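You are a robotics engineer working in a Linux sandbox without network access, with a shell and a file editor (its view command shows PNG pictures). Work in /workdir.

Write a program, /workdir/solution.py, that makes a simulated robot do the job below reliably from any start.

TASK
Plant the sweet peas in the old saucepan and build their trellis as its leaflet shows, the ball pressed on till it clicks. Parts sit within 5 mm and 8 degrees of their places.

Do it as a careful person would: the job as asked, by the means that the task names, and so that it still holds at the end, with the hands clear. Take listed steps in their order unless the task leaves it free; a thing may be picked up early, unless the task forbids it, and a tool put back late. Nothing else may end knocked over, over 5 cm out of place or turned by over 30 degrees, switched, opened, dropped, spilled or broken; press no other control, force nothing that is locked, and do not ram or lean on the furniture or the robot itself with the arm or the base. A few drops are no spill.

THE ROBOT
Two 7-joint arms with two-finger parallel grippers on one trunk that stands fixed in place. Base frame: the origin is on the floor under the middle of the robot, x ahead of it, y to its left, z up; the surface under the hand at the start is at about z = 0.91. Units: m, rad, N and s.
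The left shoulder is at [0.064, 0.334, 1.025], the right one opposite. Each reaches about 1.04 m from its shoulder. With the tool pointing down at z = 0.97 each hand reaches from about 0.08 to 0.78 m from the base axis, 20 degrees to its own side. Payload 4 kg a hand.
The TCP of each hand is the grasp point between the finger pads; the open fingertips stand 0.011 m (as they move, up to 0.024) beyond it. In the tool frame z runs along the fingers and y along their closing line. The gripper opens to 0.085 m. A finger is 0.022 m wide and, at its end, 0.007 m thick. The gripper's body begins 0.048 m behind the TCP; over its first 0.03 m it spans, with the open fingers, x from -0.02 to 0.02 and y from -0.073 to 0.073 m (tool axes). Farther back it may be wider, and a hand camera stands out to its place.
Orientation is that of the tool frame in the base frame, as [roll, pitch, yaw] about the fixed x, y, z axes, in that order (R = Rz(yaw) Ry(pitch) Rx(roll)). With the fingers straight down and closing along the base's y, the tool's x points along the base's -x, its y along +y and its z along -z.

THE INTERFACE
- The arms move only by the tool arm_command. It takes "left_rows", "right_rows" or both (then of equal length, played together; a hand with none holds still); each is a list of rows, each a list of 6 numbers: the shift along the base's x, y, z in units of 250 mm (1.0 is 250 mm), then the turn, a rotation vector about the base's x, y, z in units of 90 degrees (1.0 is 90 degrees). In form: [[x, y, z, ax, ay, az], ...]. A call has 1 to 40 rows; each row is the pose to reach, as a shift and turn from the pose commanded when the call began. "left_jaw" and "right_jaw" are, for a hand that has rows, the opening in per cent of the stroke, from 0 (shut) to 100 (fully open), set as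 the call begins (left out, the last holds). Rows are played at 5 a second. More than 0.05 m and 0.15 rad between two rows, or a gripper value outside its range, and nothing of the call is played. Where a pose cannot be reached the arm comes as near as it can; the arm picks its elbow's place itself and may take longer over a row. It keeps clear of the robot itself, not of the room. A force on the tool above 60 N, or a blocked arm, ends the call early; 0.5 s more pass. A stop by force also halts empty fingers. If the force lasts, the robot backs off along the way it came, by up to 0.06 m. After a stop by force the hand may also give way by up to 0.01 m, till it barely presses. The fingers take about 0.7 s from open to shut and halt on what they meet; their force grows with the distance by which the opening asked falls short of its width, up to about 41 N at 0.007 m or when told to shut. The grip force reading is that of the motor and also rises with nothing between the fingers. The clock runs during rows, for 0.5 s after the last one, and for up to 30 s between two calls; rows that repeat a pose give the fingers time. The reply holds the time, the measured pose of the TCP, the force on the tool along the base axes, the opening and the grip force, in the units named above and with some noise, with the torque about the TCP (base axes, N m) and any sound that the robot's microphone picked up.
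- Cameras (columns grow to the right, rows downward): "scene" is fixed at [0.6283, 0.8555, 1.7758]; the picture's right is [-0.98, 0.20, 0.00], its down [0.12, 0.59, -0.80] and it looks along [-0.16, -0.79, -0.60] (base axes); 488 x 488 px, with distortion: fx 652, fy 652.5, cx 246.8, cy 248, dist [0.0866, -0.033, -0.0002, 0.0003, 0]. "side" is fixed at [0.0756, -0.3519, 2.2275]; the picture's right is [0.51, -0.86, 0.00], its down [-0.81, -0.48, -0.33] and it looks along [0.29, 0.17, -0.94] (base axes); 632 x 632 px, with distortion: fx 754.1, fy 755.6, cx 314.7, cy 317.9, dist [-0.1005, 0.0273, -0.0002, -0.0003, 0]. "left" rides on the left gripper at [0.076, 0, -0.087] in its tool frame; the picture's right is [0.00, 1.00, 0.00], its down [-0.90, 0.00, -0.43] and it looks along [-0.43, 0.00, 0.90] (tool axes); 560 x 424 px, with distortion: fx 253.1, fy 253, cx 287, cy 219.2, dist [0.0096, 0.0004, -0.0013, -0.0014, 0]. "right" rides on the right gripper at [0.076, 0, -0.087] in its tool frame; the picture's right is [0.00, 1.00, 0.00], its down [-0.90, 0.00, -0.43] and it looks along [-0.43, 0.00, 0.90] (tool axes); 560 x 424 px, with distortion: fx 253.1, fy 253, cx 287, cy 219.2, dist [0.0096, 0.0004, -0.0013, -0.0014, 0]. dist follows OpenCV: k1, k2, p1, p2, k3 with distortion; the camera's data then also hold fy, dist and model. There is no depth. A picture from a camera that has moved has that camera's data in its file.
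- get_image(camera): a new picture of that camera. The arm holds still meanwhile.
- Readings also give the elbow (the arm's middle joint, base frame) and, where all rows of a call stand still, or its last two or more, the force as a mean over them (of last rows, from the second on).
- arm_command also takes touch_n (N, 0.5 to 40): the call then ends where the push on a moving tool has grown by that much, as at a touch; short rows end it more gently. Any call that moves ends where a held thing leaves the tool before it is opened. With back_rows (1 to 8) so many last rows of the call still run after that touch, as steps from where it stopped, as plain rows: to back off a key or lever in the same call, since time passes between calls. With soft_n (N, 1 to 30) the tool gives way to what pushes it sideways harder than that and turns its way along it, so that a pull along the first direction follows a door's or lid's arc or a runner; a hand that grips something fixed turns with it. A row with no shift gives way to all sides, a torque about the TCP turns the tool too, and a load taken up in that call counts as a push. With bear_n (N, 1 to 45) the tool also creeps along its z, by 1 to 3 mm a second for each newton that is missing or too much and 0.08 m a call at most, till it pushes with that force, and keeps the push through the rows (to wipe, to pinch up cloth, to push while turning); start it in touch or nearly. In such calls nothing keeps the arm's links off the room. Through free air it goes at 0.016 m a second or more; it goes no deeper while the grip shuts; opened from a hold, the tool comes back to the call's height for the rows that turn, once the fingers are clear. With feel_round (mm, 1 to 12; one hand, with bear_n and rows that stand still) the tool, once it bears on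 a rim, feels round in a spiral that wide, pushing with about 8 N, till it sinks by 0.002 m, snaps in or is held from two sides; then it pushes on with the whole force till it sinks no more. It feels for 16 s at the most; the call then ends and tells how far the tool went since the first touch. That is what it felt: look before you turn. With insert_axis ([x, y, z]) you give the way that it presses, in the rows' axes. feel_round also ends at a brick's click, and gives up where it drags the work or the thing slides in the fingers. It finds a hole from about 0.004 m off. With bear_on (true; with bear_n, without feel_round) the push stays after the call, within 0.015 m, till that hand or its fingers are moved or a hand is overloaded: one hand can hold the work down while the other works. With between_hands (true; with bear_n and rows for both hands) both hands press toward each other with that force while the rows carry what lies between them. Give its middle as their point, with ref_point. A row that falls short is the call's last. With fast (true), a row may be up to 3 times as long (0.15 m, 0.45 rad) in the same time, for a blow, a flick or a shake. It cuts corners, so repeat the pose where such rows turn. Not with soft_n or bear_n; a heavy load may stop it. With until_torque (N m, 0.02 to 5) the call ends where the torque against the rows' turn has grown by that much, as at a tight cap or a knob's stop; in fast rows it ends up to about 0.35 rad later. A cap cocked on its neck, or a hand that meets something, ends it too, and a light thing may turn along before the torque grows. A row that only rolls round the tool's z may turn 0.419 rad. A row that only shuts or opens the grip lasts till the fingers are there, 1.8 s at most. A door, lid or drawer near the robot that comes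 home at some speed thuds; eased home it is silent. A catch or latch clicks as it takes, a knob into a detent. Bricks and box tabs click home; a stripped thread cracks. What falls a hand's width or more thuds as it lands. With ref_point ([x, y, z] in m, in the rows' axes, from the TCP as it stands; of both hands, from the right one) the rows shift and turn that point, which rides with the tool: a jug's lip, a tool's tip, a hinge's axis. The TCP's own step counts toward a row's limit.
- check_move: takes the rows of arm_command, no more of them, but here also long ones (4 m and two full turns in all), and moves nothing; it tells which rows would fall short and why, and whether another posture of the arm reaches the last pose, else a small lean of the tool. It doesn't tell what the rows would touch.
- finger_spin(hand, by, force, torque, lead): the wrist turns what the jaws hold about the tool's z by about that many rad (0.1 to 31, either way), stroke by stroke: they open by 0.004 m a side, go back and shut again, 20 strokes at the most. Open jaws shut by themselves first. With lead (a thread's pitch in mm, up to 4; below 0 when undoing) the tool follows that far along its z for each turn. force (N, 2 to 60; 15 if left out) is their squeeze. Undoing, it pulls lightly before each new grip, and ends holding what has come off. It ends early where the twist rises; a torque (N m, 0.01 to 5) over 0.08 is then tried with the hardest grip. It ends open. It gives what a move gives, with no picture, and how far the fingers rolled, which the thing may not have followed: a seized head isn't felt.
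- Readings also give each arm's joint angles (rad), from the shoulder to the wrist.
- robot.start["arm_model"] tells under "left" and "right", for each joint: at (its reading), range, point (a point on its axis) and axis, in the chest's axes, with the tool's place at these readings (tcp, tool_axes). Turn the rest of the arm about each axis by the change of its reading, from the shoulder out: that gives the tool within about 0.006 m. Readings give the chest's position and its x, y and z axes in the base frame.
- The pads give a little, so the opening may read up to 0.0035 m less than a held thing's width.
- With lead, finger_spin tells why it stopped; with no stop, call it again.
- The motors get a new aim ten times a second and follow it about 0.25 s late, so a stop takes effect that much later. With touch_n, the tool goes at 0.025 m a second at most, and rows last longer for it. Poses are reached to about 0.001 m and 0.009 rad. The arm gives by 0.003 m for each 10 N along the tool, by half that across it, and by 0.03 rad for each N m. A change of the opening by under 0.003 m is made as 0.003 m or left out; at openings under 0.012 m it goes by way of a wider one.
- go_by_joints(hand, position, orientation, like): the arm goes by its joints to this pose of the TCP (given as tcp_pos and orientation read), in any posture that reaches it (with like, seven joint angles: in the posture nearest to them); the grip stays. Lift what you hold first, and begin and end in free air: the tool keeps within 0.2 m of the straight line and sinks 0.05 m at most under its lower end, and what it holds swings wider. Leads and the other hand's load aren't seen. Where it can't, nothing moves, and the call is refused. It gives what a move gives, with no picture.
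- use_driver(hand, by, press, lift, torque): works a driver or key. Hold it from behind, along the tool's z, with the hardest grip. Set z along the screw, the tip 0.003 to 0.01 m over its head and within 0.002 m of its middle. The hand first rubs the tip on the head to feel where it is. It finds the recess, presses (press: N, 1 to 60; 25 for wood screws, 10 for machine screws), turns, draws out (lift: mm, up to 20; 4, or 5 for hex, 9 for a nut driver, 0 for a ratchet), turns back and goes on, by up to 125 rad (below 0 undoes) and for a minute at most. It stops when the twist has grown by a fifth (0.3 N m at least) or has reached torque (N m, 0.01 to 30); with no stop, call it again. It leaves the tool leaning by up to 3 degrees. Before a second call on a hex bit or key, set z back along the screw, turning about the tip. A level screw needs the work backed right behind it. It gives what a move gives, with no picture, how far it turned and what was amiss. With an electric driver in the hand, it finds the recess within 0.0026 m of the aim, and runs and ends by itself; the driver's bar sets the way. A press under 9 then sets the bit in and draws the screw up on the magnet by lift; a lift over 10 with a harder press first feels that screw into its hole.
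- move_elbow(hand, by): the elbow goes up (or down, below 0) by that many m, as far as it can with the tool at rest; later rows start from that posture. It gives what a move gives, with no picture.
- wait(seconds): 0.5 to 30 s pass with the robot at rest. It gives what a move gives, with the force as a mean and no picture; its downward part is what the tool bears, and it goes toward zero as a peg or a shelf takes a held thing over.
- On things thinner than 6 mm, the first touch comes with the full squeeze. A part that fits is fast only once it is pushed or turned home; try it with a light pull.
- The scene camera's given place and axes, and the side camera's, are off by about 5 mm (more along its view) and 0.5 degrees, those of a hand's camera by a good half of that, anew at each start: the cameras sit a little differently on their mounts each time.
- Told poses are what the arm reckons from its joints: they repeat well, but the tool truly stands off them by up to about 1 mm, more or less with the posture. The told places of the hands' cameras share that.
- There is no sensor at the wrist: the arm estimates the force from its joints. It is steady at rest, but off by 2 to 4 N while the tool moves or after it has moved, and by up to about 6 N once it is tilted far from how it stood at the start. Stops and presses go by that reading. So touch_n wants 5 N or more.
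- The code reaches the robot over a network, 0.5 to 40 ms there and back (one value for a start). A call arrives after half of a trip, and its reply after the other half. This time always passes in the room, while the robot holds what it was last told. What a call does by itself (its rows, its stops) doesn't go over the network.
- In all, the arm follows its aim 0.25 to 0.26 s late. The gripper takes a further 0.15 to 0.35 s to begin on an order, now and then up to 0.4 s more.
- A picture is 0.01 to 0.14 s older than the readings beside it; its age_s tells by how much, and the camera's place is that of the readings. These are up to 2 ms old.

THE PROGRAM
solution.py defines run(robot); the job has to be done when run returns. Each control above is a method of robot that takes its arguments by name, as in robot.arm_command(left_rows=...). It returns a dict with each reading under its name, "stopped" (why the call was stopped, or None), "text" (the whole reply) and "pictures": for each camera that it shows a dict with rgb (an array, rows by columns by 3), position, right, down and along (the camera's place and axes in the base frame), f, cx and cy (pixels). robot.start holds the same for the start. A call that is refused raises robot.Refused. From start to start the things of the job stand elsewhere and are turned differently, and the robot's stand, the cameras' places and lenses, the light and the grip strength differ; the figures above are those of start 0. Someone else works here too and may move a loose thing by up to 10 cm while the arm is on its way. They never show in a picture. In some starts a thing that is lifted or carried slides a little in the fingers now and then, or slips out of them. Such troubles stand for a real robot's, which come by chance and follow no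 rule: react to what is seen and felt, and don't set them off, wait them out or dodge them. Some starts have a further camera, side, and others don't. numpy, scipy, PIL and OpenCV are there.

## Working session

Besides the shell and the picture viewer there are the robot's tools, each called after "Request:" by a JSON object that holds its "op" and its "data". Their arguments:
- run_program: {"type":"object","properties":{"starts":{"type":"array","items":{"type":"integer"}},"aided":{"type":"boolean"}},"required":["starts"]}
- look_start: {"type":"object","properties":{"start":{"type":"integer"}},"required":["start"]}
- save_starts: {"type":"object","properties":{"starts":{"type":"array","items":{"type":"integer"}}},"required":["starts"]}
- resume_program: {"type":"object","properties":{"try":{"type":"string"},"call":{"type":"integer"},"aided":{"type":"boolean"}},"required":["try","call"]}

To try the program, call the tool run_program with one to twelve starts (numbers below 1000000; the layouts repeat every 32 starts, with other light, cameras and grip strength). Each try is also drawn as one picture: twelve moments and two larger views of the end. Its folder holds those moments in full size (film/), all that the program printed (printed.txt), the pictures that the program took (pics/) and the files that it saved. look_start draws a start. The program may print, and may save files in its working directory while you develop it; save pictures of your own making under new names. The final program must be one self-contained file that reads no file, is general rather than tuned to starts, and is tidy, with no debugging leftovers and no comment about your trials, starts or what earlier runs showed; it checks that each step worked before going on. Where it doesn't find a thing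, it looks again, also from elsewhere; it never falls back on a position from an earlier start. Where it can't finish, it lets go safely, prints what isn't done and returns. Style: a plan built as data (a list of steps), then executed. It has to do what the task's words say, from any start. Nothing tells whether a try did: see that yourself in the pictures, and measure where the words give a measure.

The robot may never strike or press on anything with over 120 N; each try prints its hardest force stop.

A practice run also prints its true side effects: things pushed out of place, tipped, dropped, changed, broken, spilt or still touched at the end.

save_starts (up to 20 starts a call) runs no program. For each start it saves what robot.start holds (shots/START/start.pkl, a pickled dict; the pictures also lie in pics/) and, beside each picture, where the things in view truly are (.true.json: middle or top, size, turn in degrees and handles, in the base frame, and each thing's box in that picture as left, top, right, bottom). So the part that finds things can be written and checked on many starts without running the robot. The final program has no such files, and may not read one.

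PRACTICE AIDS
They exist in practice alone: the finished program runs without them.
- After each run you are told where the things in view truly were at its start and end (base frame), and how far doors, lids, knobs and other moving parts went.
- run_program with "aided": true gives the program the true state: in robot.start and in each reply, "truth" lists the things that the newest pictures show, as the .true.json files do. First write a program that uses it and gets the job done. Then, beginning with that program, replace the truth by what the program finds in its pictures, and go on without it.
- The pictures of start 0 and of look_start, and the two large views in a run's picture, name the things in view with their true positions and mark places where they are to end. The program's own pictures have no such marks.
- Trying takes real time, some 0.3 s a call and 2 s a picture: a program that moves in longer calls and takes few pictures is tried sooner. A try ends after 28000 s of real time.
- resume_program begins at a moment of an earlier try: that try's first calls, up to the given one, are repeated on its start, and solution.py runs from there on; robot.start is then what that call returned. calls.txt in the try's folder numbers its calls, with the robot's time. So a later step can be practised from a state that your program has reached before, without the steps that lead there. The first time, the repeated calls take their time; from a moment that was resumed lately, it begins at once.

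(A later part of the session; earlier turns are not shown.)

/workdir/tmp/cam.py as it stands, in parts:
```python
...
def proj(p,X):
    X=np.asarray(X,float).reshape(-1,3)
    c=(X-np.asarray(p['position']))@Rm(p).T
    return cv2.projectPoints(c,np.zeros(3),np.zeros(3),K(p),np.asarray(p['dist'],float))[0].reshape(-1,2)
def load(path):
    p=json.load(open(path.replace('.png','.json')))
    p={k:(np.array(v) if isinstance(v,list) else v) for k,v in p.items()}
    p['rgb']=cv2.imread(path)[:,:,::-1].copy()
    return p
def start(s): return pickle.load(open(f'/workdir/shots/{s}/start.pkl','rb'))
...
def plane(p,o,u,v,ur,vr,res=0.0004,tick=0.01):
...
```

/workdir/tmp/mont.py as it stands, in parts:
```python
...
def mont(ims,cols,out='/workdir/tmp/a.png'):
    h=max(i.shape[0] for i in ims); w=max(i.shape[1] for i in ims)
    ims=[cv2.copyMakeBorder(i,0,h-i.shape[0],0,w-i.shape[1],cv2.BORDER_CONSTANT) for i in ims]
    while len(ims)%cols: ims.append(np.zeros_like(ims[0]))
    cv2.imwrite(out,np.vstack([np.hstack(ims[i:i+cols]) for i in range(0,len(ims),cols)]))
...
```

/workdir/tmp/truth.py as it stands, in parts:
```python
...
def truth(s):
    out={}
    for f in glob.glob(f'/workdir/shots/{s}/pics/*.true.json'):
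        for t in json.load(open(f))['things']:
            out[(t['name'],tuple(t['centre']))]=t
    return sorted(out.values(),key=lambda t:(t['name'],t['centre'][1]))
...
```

View /workdir/tmp/a.png

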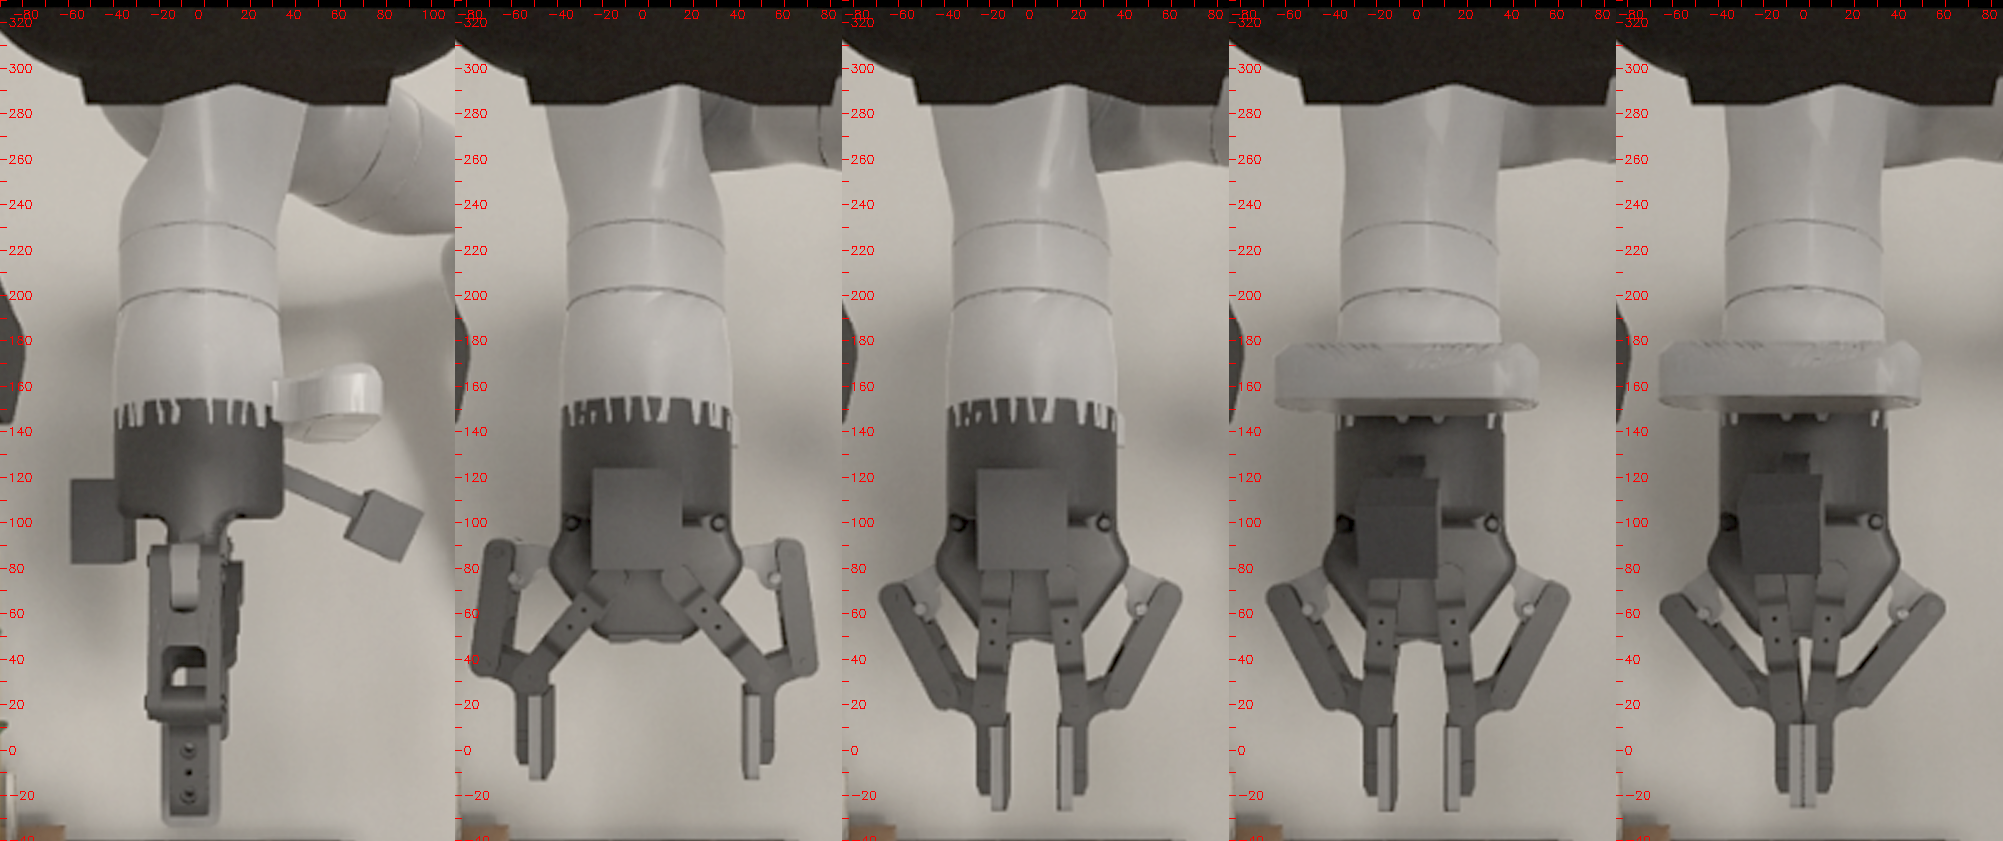

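View /workdir/tmp/b.png

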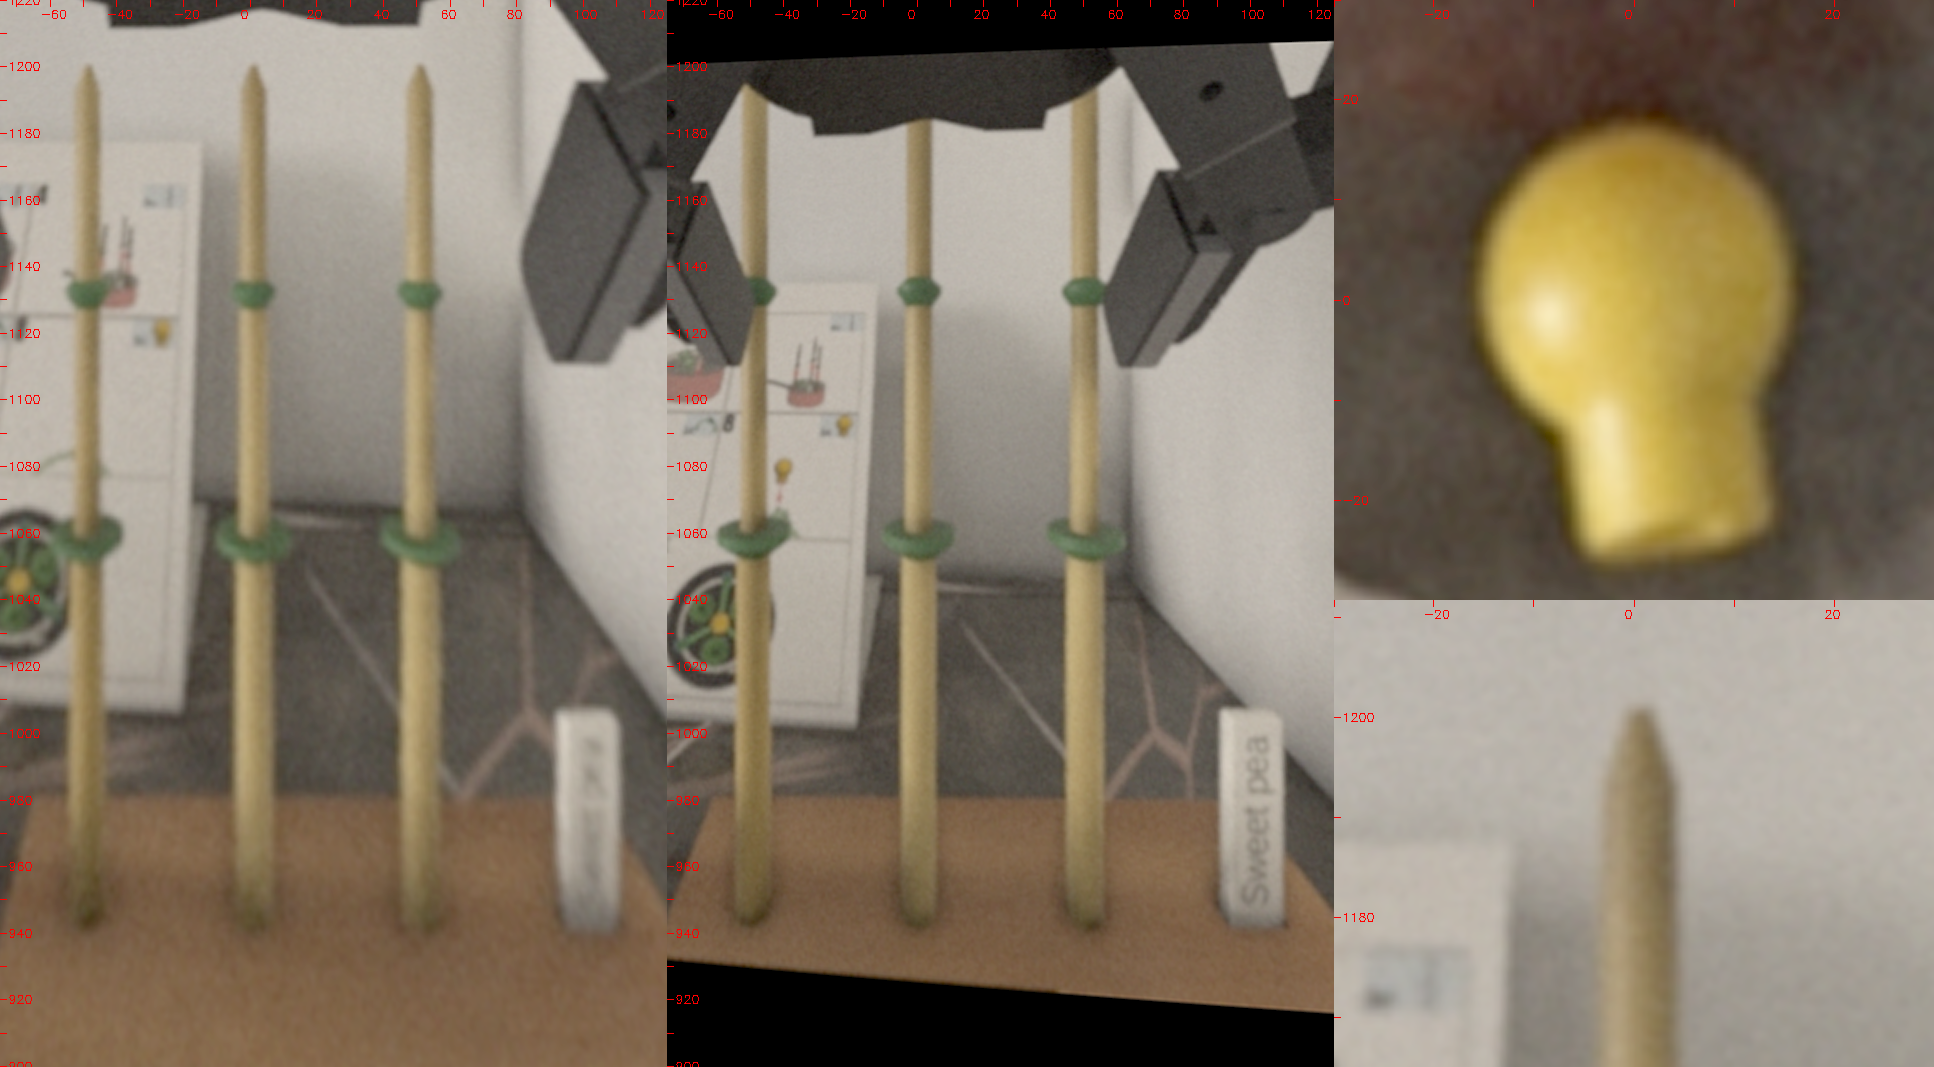

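```bash
cd /workdir/tmp; python3 -c "
from cam import *; from mont import *
f='/workdir/runs/003_start0/pics/'
np.set_printoptions(precision=4,suppress=True,linewidth=150)
a=np.radians(7)
hub=np.array([0.34,0.119,0])+0.0163*np.array([-np.cos(a),-np.sin(a),0])
print(hub)
ims=[plane(load(f+'056_left.png'),hub,(-np.cos(a),-np.sin(a),0),(0,0,1),(-0.085,0.05),(0.9,1.0),0.00015,0.005),plane(load(f+'060_left.png'),(0.304,-0.021,0),(-0.94,0.34,0),(0,0,1),(-0.04,0.04),(0.9,1.0),0.00015,0.005),
plane(load(f+'052_left.png'),hub+[0,0,0.93],(0,-1,0),(1,0,0),(-0.08,0.08),(-0.06,0.08),0.00021,0.005),plane(load('/workdir/runs/004_start8/pics/008_right.png'),(0.639,-0.152,0),(0.6,-0.8,0),(0,0,1),(-0.04,0.04),(0.9,1.0),0.00015,0.005)]
mont(ims,2)
"

```

```text
[0.3238 0.117  0.    ]
```

View /workdir/tmp/a.png

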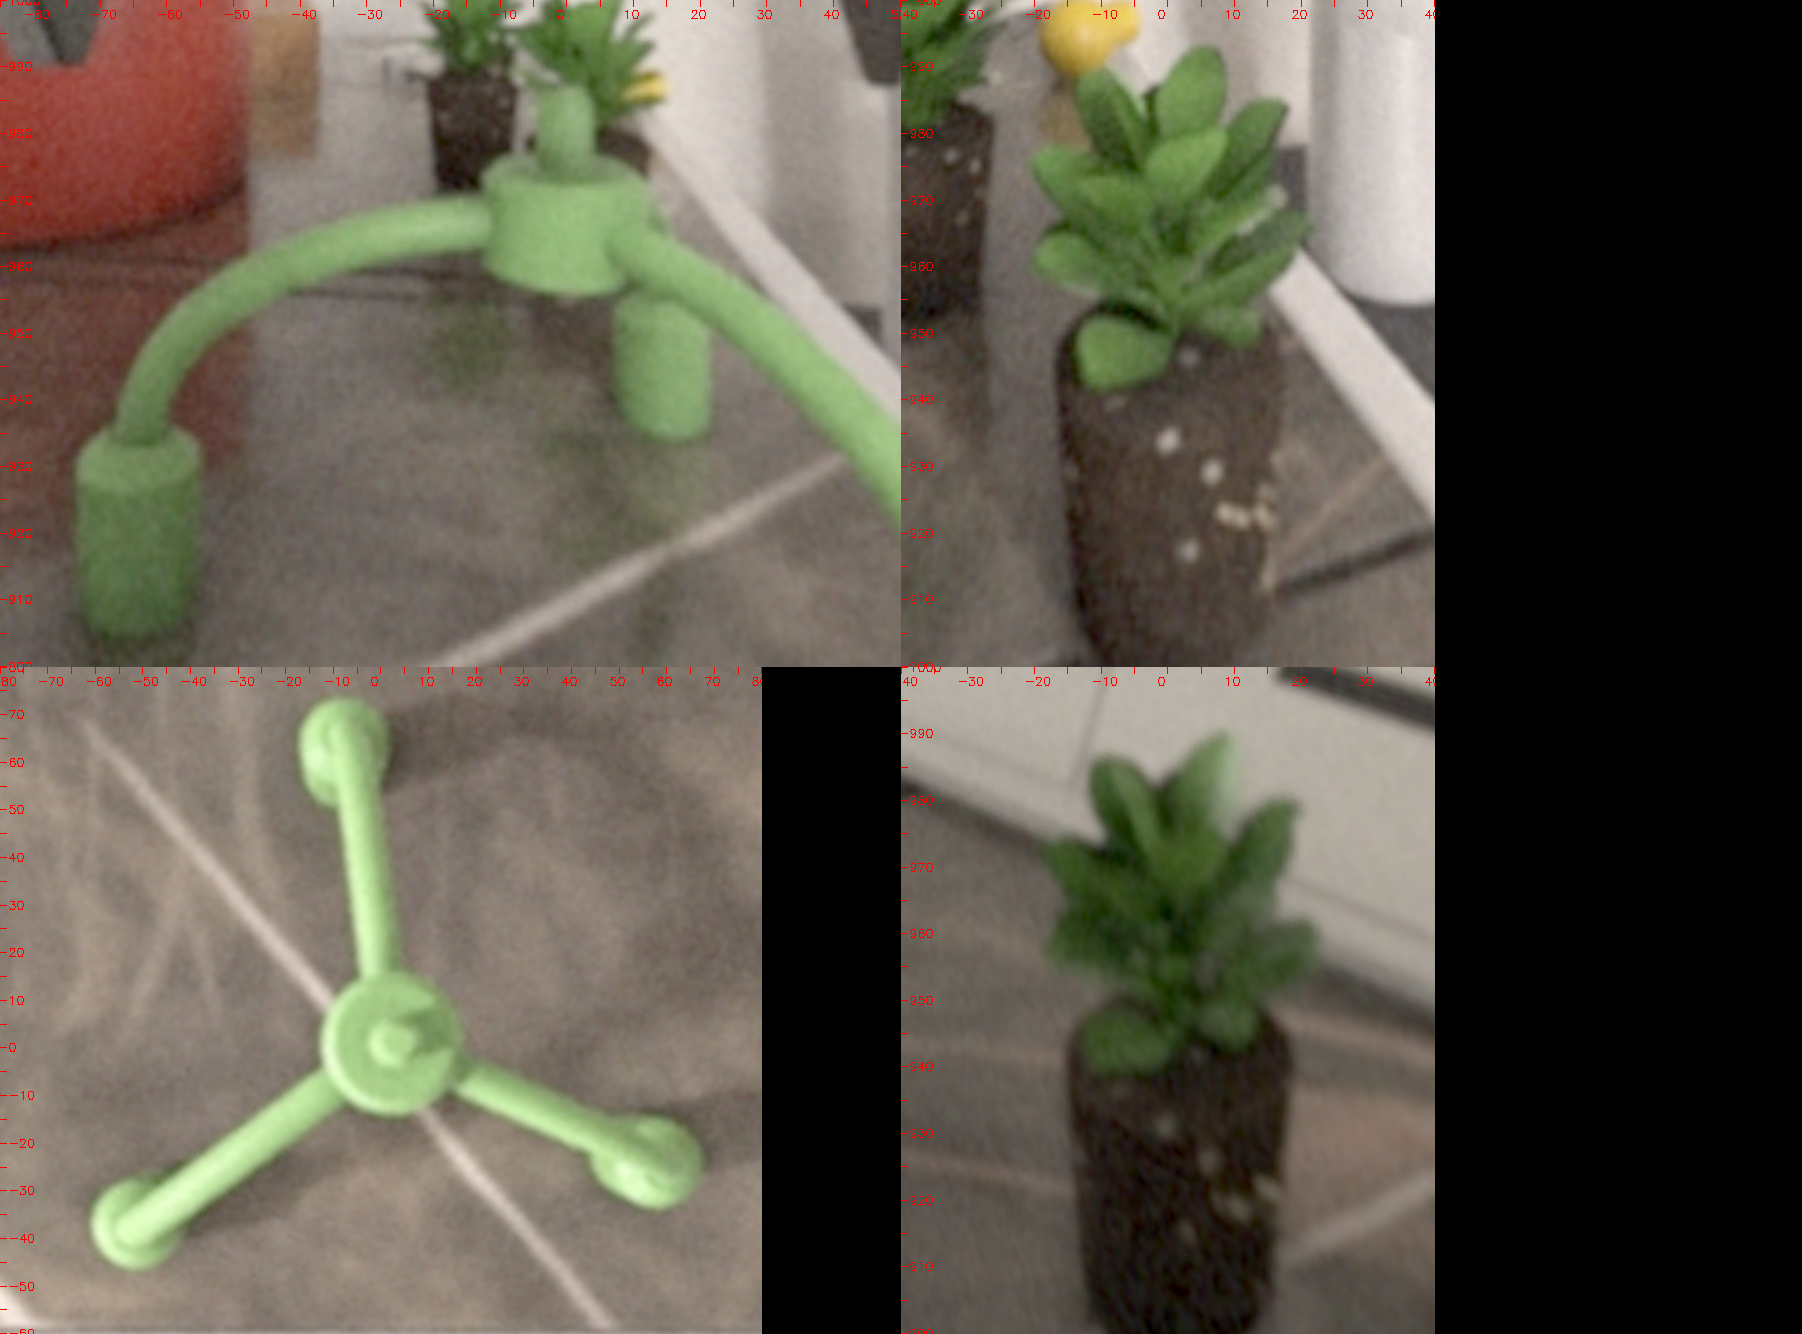

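```bash
cd /workdir/tmp; python3 -c "
from cam import *; from mont import *
ims=[]
for s in range(16):
    d=start(s); im=cv2.rotate(d['pictures']['right']['rgb'][:,:,::-1],cv2.ROTATE_180); im=cv2.resize(im,(480,363),interpolation=cv2.INTER_AREA); cv2.putText(im,str(s),(5,20),0,0.7,(0,255,255),2); ims.append(im)
mont(ims,4)
"
cat > col.py <<'E'
from cam import *; from truth import truth
import collections
def wb(rgb):
    im=cv2.GaussianBlur(rgb.astype(np.float32),(0,0),0.8)
    px=im.reshape(-1,3); px=px[(px.min(1)>30)&(px.max(1)<245)]
    r=px/px.mean(1,keepdims=True); gain=np.median(r,0)
    return im/gain,gain
for s in range(16):
  d=start(s); T=truth(s)
  for cam in ('left','right'):
    p=d['pictures'][cam]; im,gain=wb(p['rgb']); hsv=cv2.cvtColor(im/255,cv2.COLOR_RGB2HSV); out={}
    for t in T:
        c=np.array(t['centre']); a=np.radians(t['yaw']); ex=np.array([np.cos(a),np.sin(a),0]); ey=np.array([-np.sin(a),np.cos(a),0]); n=t['name']
        if 'ball' in n: X=[c]; k='ball'
        elif 'rack' in n: X=[c+ex*u-ey*0.025+[0,0,0.02] for u in (-0.05,0,0.05)]; k='rack'
        elif 'cane' in n: X=[c+[0,0,z] for z in np.linspace(-0.08,-0.02,9)]; k='cane'
        elif 'hoop' in n: X=[c+0.065*(ex*np.cos(u)+ey*np.sin(u)) for u in np.linspace(0,6.28,30)]; k=n[:4]
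        elif 'dome' in n: X=[c-ey*0.016+[0,0,0.022]]; k='dome'
        elif 'seed' in n: X=[c+[u,v,0.02] for u in (-.008,0,.008) for v in (-.008,0,.008)]; k='leaf'
        elif 'pan' in n and 'sauce' in n: X=[c-ey*0.09+ex*0.065+[0,0,0.0]]; k='pan'
        else: continue
        uv=np.round(proj(p,X)).astype(int); uv=uv[(uv[:,0]>0)&(uv[:,0]<560)&(uv[:,1]>0)&(uv[:,1]<265)]
        if len(uv): out[k]=np.median(hsv[uv[:,1],uv[:,0]],0)
    print(s,cam[0],np.round(gain,2),' '.join(f'{k}:{v[0]:.0f},{v[1]*100:.0f},{v[2]*100:.0f}' for k,v in out.items()))
E
python3 col.py
```

```text
0 l [1.13 0.99 0.88] cane:45,49,47 blue:217,57,52 rack:29,48,38 dome:107,50,34 pan:4,66,37 leaf:102,60,23 whit:201,7,49 ball:51,73,60
0 r [1.08 1.   0.92] cane:42,52,40 blue:218,49,32 rack:28,54,37 pan:4,73,37 leaf:97,63,16 whit:164,2,44 ball:44,74,45
1 l [1.09 1.   0.91] cane:43,49,55 blue:217,50,35 rack:28,47,50 dome:110,44,53 pan:4,54,71 leaf:102,61,43 whit:193,4,59 ball:46,69,63
1 r [1.11 1.02 0.88] pan:6,79,43 leaf:67,10,19 whit:192,3,49 ball:46,73,49
2 l [1.09 1.   0.91] cane:43,47,48 blue:216,52,62 rack:29,49,39 dome:109,46,44 pan:3,62,45 leaf:101,61,26 whit:196,6,50 ball:50,68,69
2 r [1.02 1.01 0.97] cane:36,47,52 blue:27,39,9 rack:27,51,42 pan:4,58,52 leaf:100,61,16 whit:62,3,33 ball:46,61,78
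3 l [1.12 1.   0.88] cane:47,44,70 blue:217,53,60 rack:28,44,49 dome:104,47,37 pan:3,57,54 leaf:100,67,28 whit:210,10,68 ball:161,4,73
3 r [1.04 1.   0.96] pan:4,75,53 leaf:100,60,21 whit:186,2,53 ball:45,70,58
4 l [1.07 1.   0.93] blue:216,52,44 rack:28,47,38 dome:108,46,39 pan:3,67,50 leaf:103,60,33 whit:202,7,63 ball:47,75,64
4 r [1.07 1.   0.93] blue:217,47,45 pan:6,75,40 leaf:99,69,15 whit:160,3,43 ball:46,74,50
5 l [1.15 1.   0.86] cane:37,50,36 blue:217,51,45 rack:30,48,43 dome:109,49,46 pan:3,44,32 leaf:102,60,32 whit:206,4,43 ball:47,68,43
5 r [1.09 1.   0.91] blue:217,11,27 rack:27,51,48 pan:4,66,51 leaf:99,59,26 whit:202,5,66 ball:46,71,52
6 l [1.14 1.01 0.85] blue:217,58,61 dome:114,44,50 pan:5,74,32 leaf:101,72,20 whit:208,10,50
6 r [1.11 1.01 0.88] blue:218,42,32 pan:6,75,32 leaf:101,54,12 whit:189,6,40 ball:49,74,64
7 l [1.1  0.99 0.91] cane:46,48,71 blue:215,48,57 rack:29,45,56 dome:118,36,83 pan:344,4,22 leaf:103,60,26 ball:65,47,94
7 r [1.08 0.99 0.92] blue:219,25,22 pan:6,77,37 leaf:91,68,13 whit:64,3,34
8 l [1.12 1.   0.87] blue:217,51,34 dome:108,45,35 pan:4,72,41 leaf:101,63,24 whit:198,5,37 ball:51,72,61
8 r [1.08 1.   0.91] blue:222,34,22 dome:100,50,30 pan:5,78,42 leaf:99,70,15 whit:174,3,47 ball:47,72,56
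9 l [1.15 0.99 0.85] blue:216,57,78 dome:112,45,58 pan:5,74,44 leaf:101,66,25 whit:57,5,20 ball:51,73,69
9 r [1.16 1.   0.85] blue:217,52,72 pan:5,72,45 leaf:96,68,17 whit:206,10,66 ball:50,70,72
10 l [1.16 0.98 0.86] blue:216,54,62 rack:29,46,50 dome:108,45,53 pan:0,42,57 leaf:101,62,27 whit:208,13,72
10 r [1.09 0.99 0.92] blue:213,7,18 pan:4,64,41 leaf:96,68,17 whit:188,4,60 ball:48,68,63
11 l [1.1 1.  0.9] blue:216,45,41 rack:27,47,47 dome:113,38,63 pan:355,29,49 leaf:99,67,26 whit:200,7,67
11 r [1.06 1.02 0.92] blue:218,43,32 dome:108,41,32 pan:5,70,44 leaf:98,66,13 whit:93,2,46
12 l [1.14 0.99 0.87] blue:218,46,40 rack:28,47,43 dome:112,41,67 pan:4,69,60 leaf:100,71,23 whit:199,5,32 ball:54,60,82
12 r [1.08 1.   0.92] blue:218,49,31 dome:106,47,25 pan:5,78,35 leaf:98,67,14 whit:89,2,36 ball:46,75,47
13 l [1.11 0.99 0.89] blue:216,51,34 rack:27,44,45 dome:112,43,60 pan:3,55,51 leaf:102,61,30 ball:52,67,84
13 r [1.07 0.99 0.94] blue:217,12,20 rack:27,49,41 pan:4,67,52 leaf:99,61,20 whit:199,4,73 ball:46,72,56
14 l [1.09 0.99 0.92] cane:47,46,65 blue:215,53,74 rack:31,48,56 dome:108,46,53 pan:192,8,23 leaf:101,64,26 ball:50,67,78
14 r [1.08 1.   0.91] blue:246,6,14 rack:27,54,32 dome:105,45,33 pan:6,75,30 leaf:98,68,17 whit:162,2,47 ball:46,76,50
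15 l [1.12 0.98 0.89] cane:46,41,55 blue:217,45,41 dome:113,42,54 pan:357,24,30 leaf:101,62,21
15 r [1.1  0.99 0.91] blue:216,50,55 dome:104,52,36 pan:5,75,43 leaf:101,66,18 whit:192,4,52 ball:46,71,55
```

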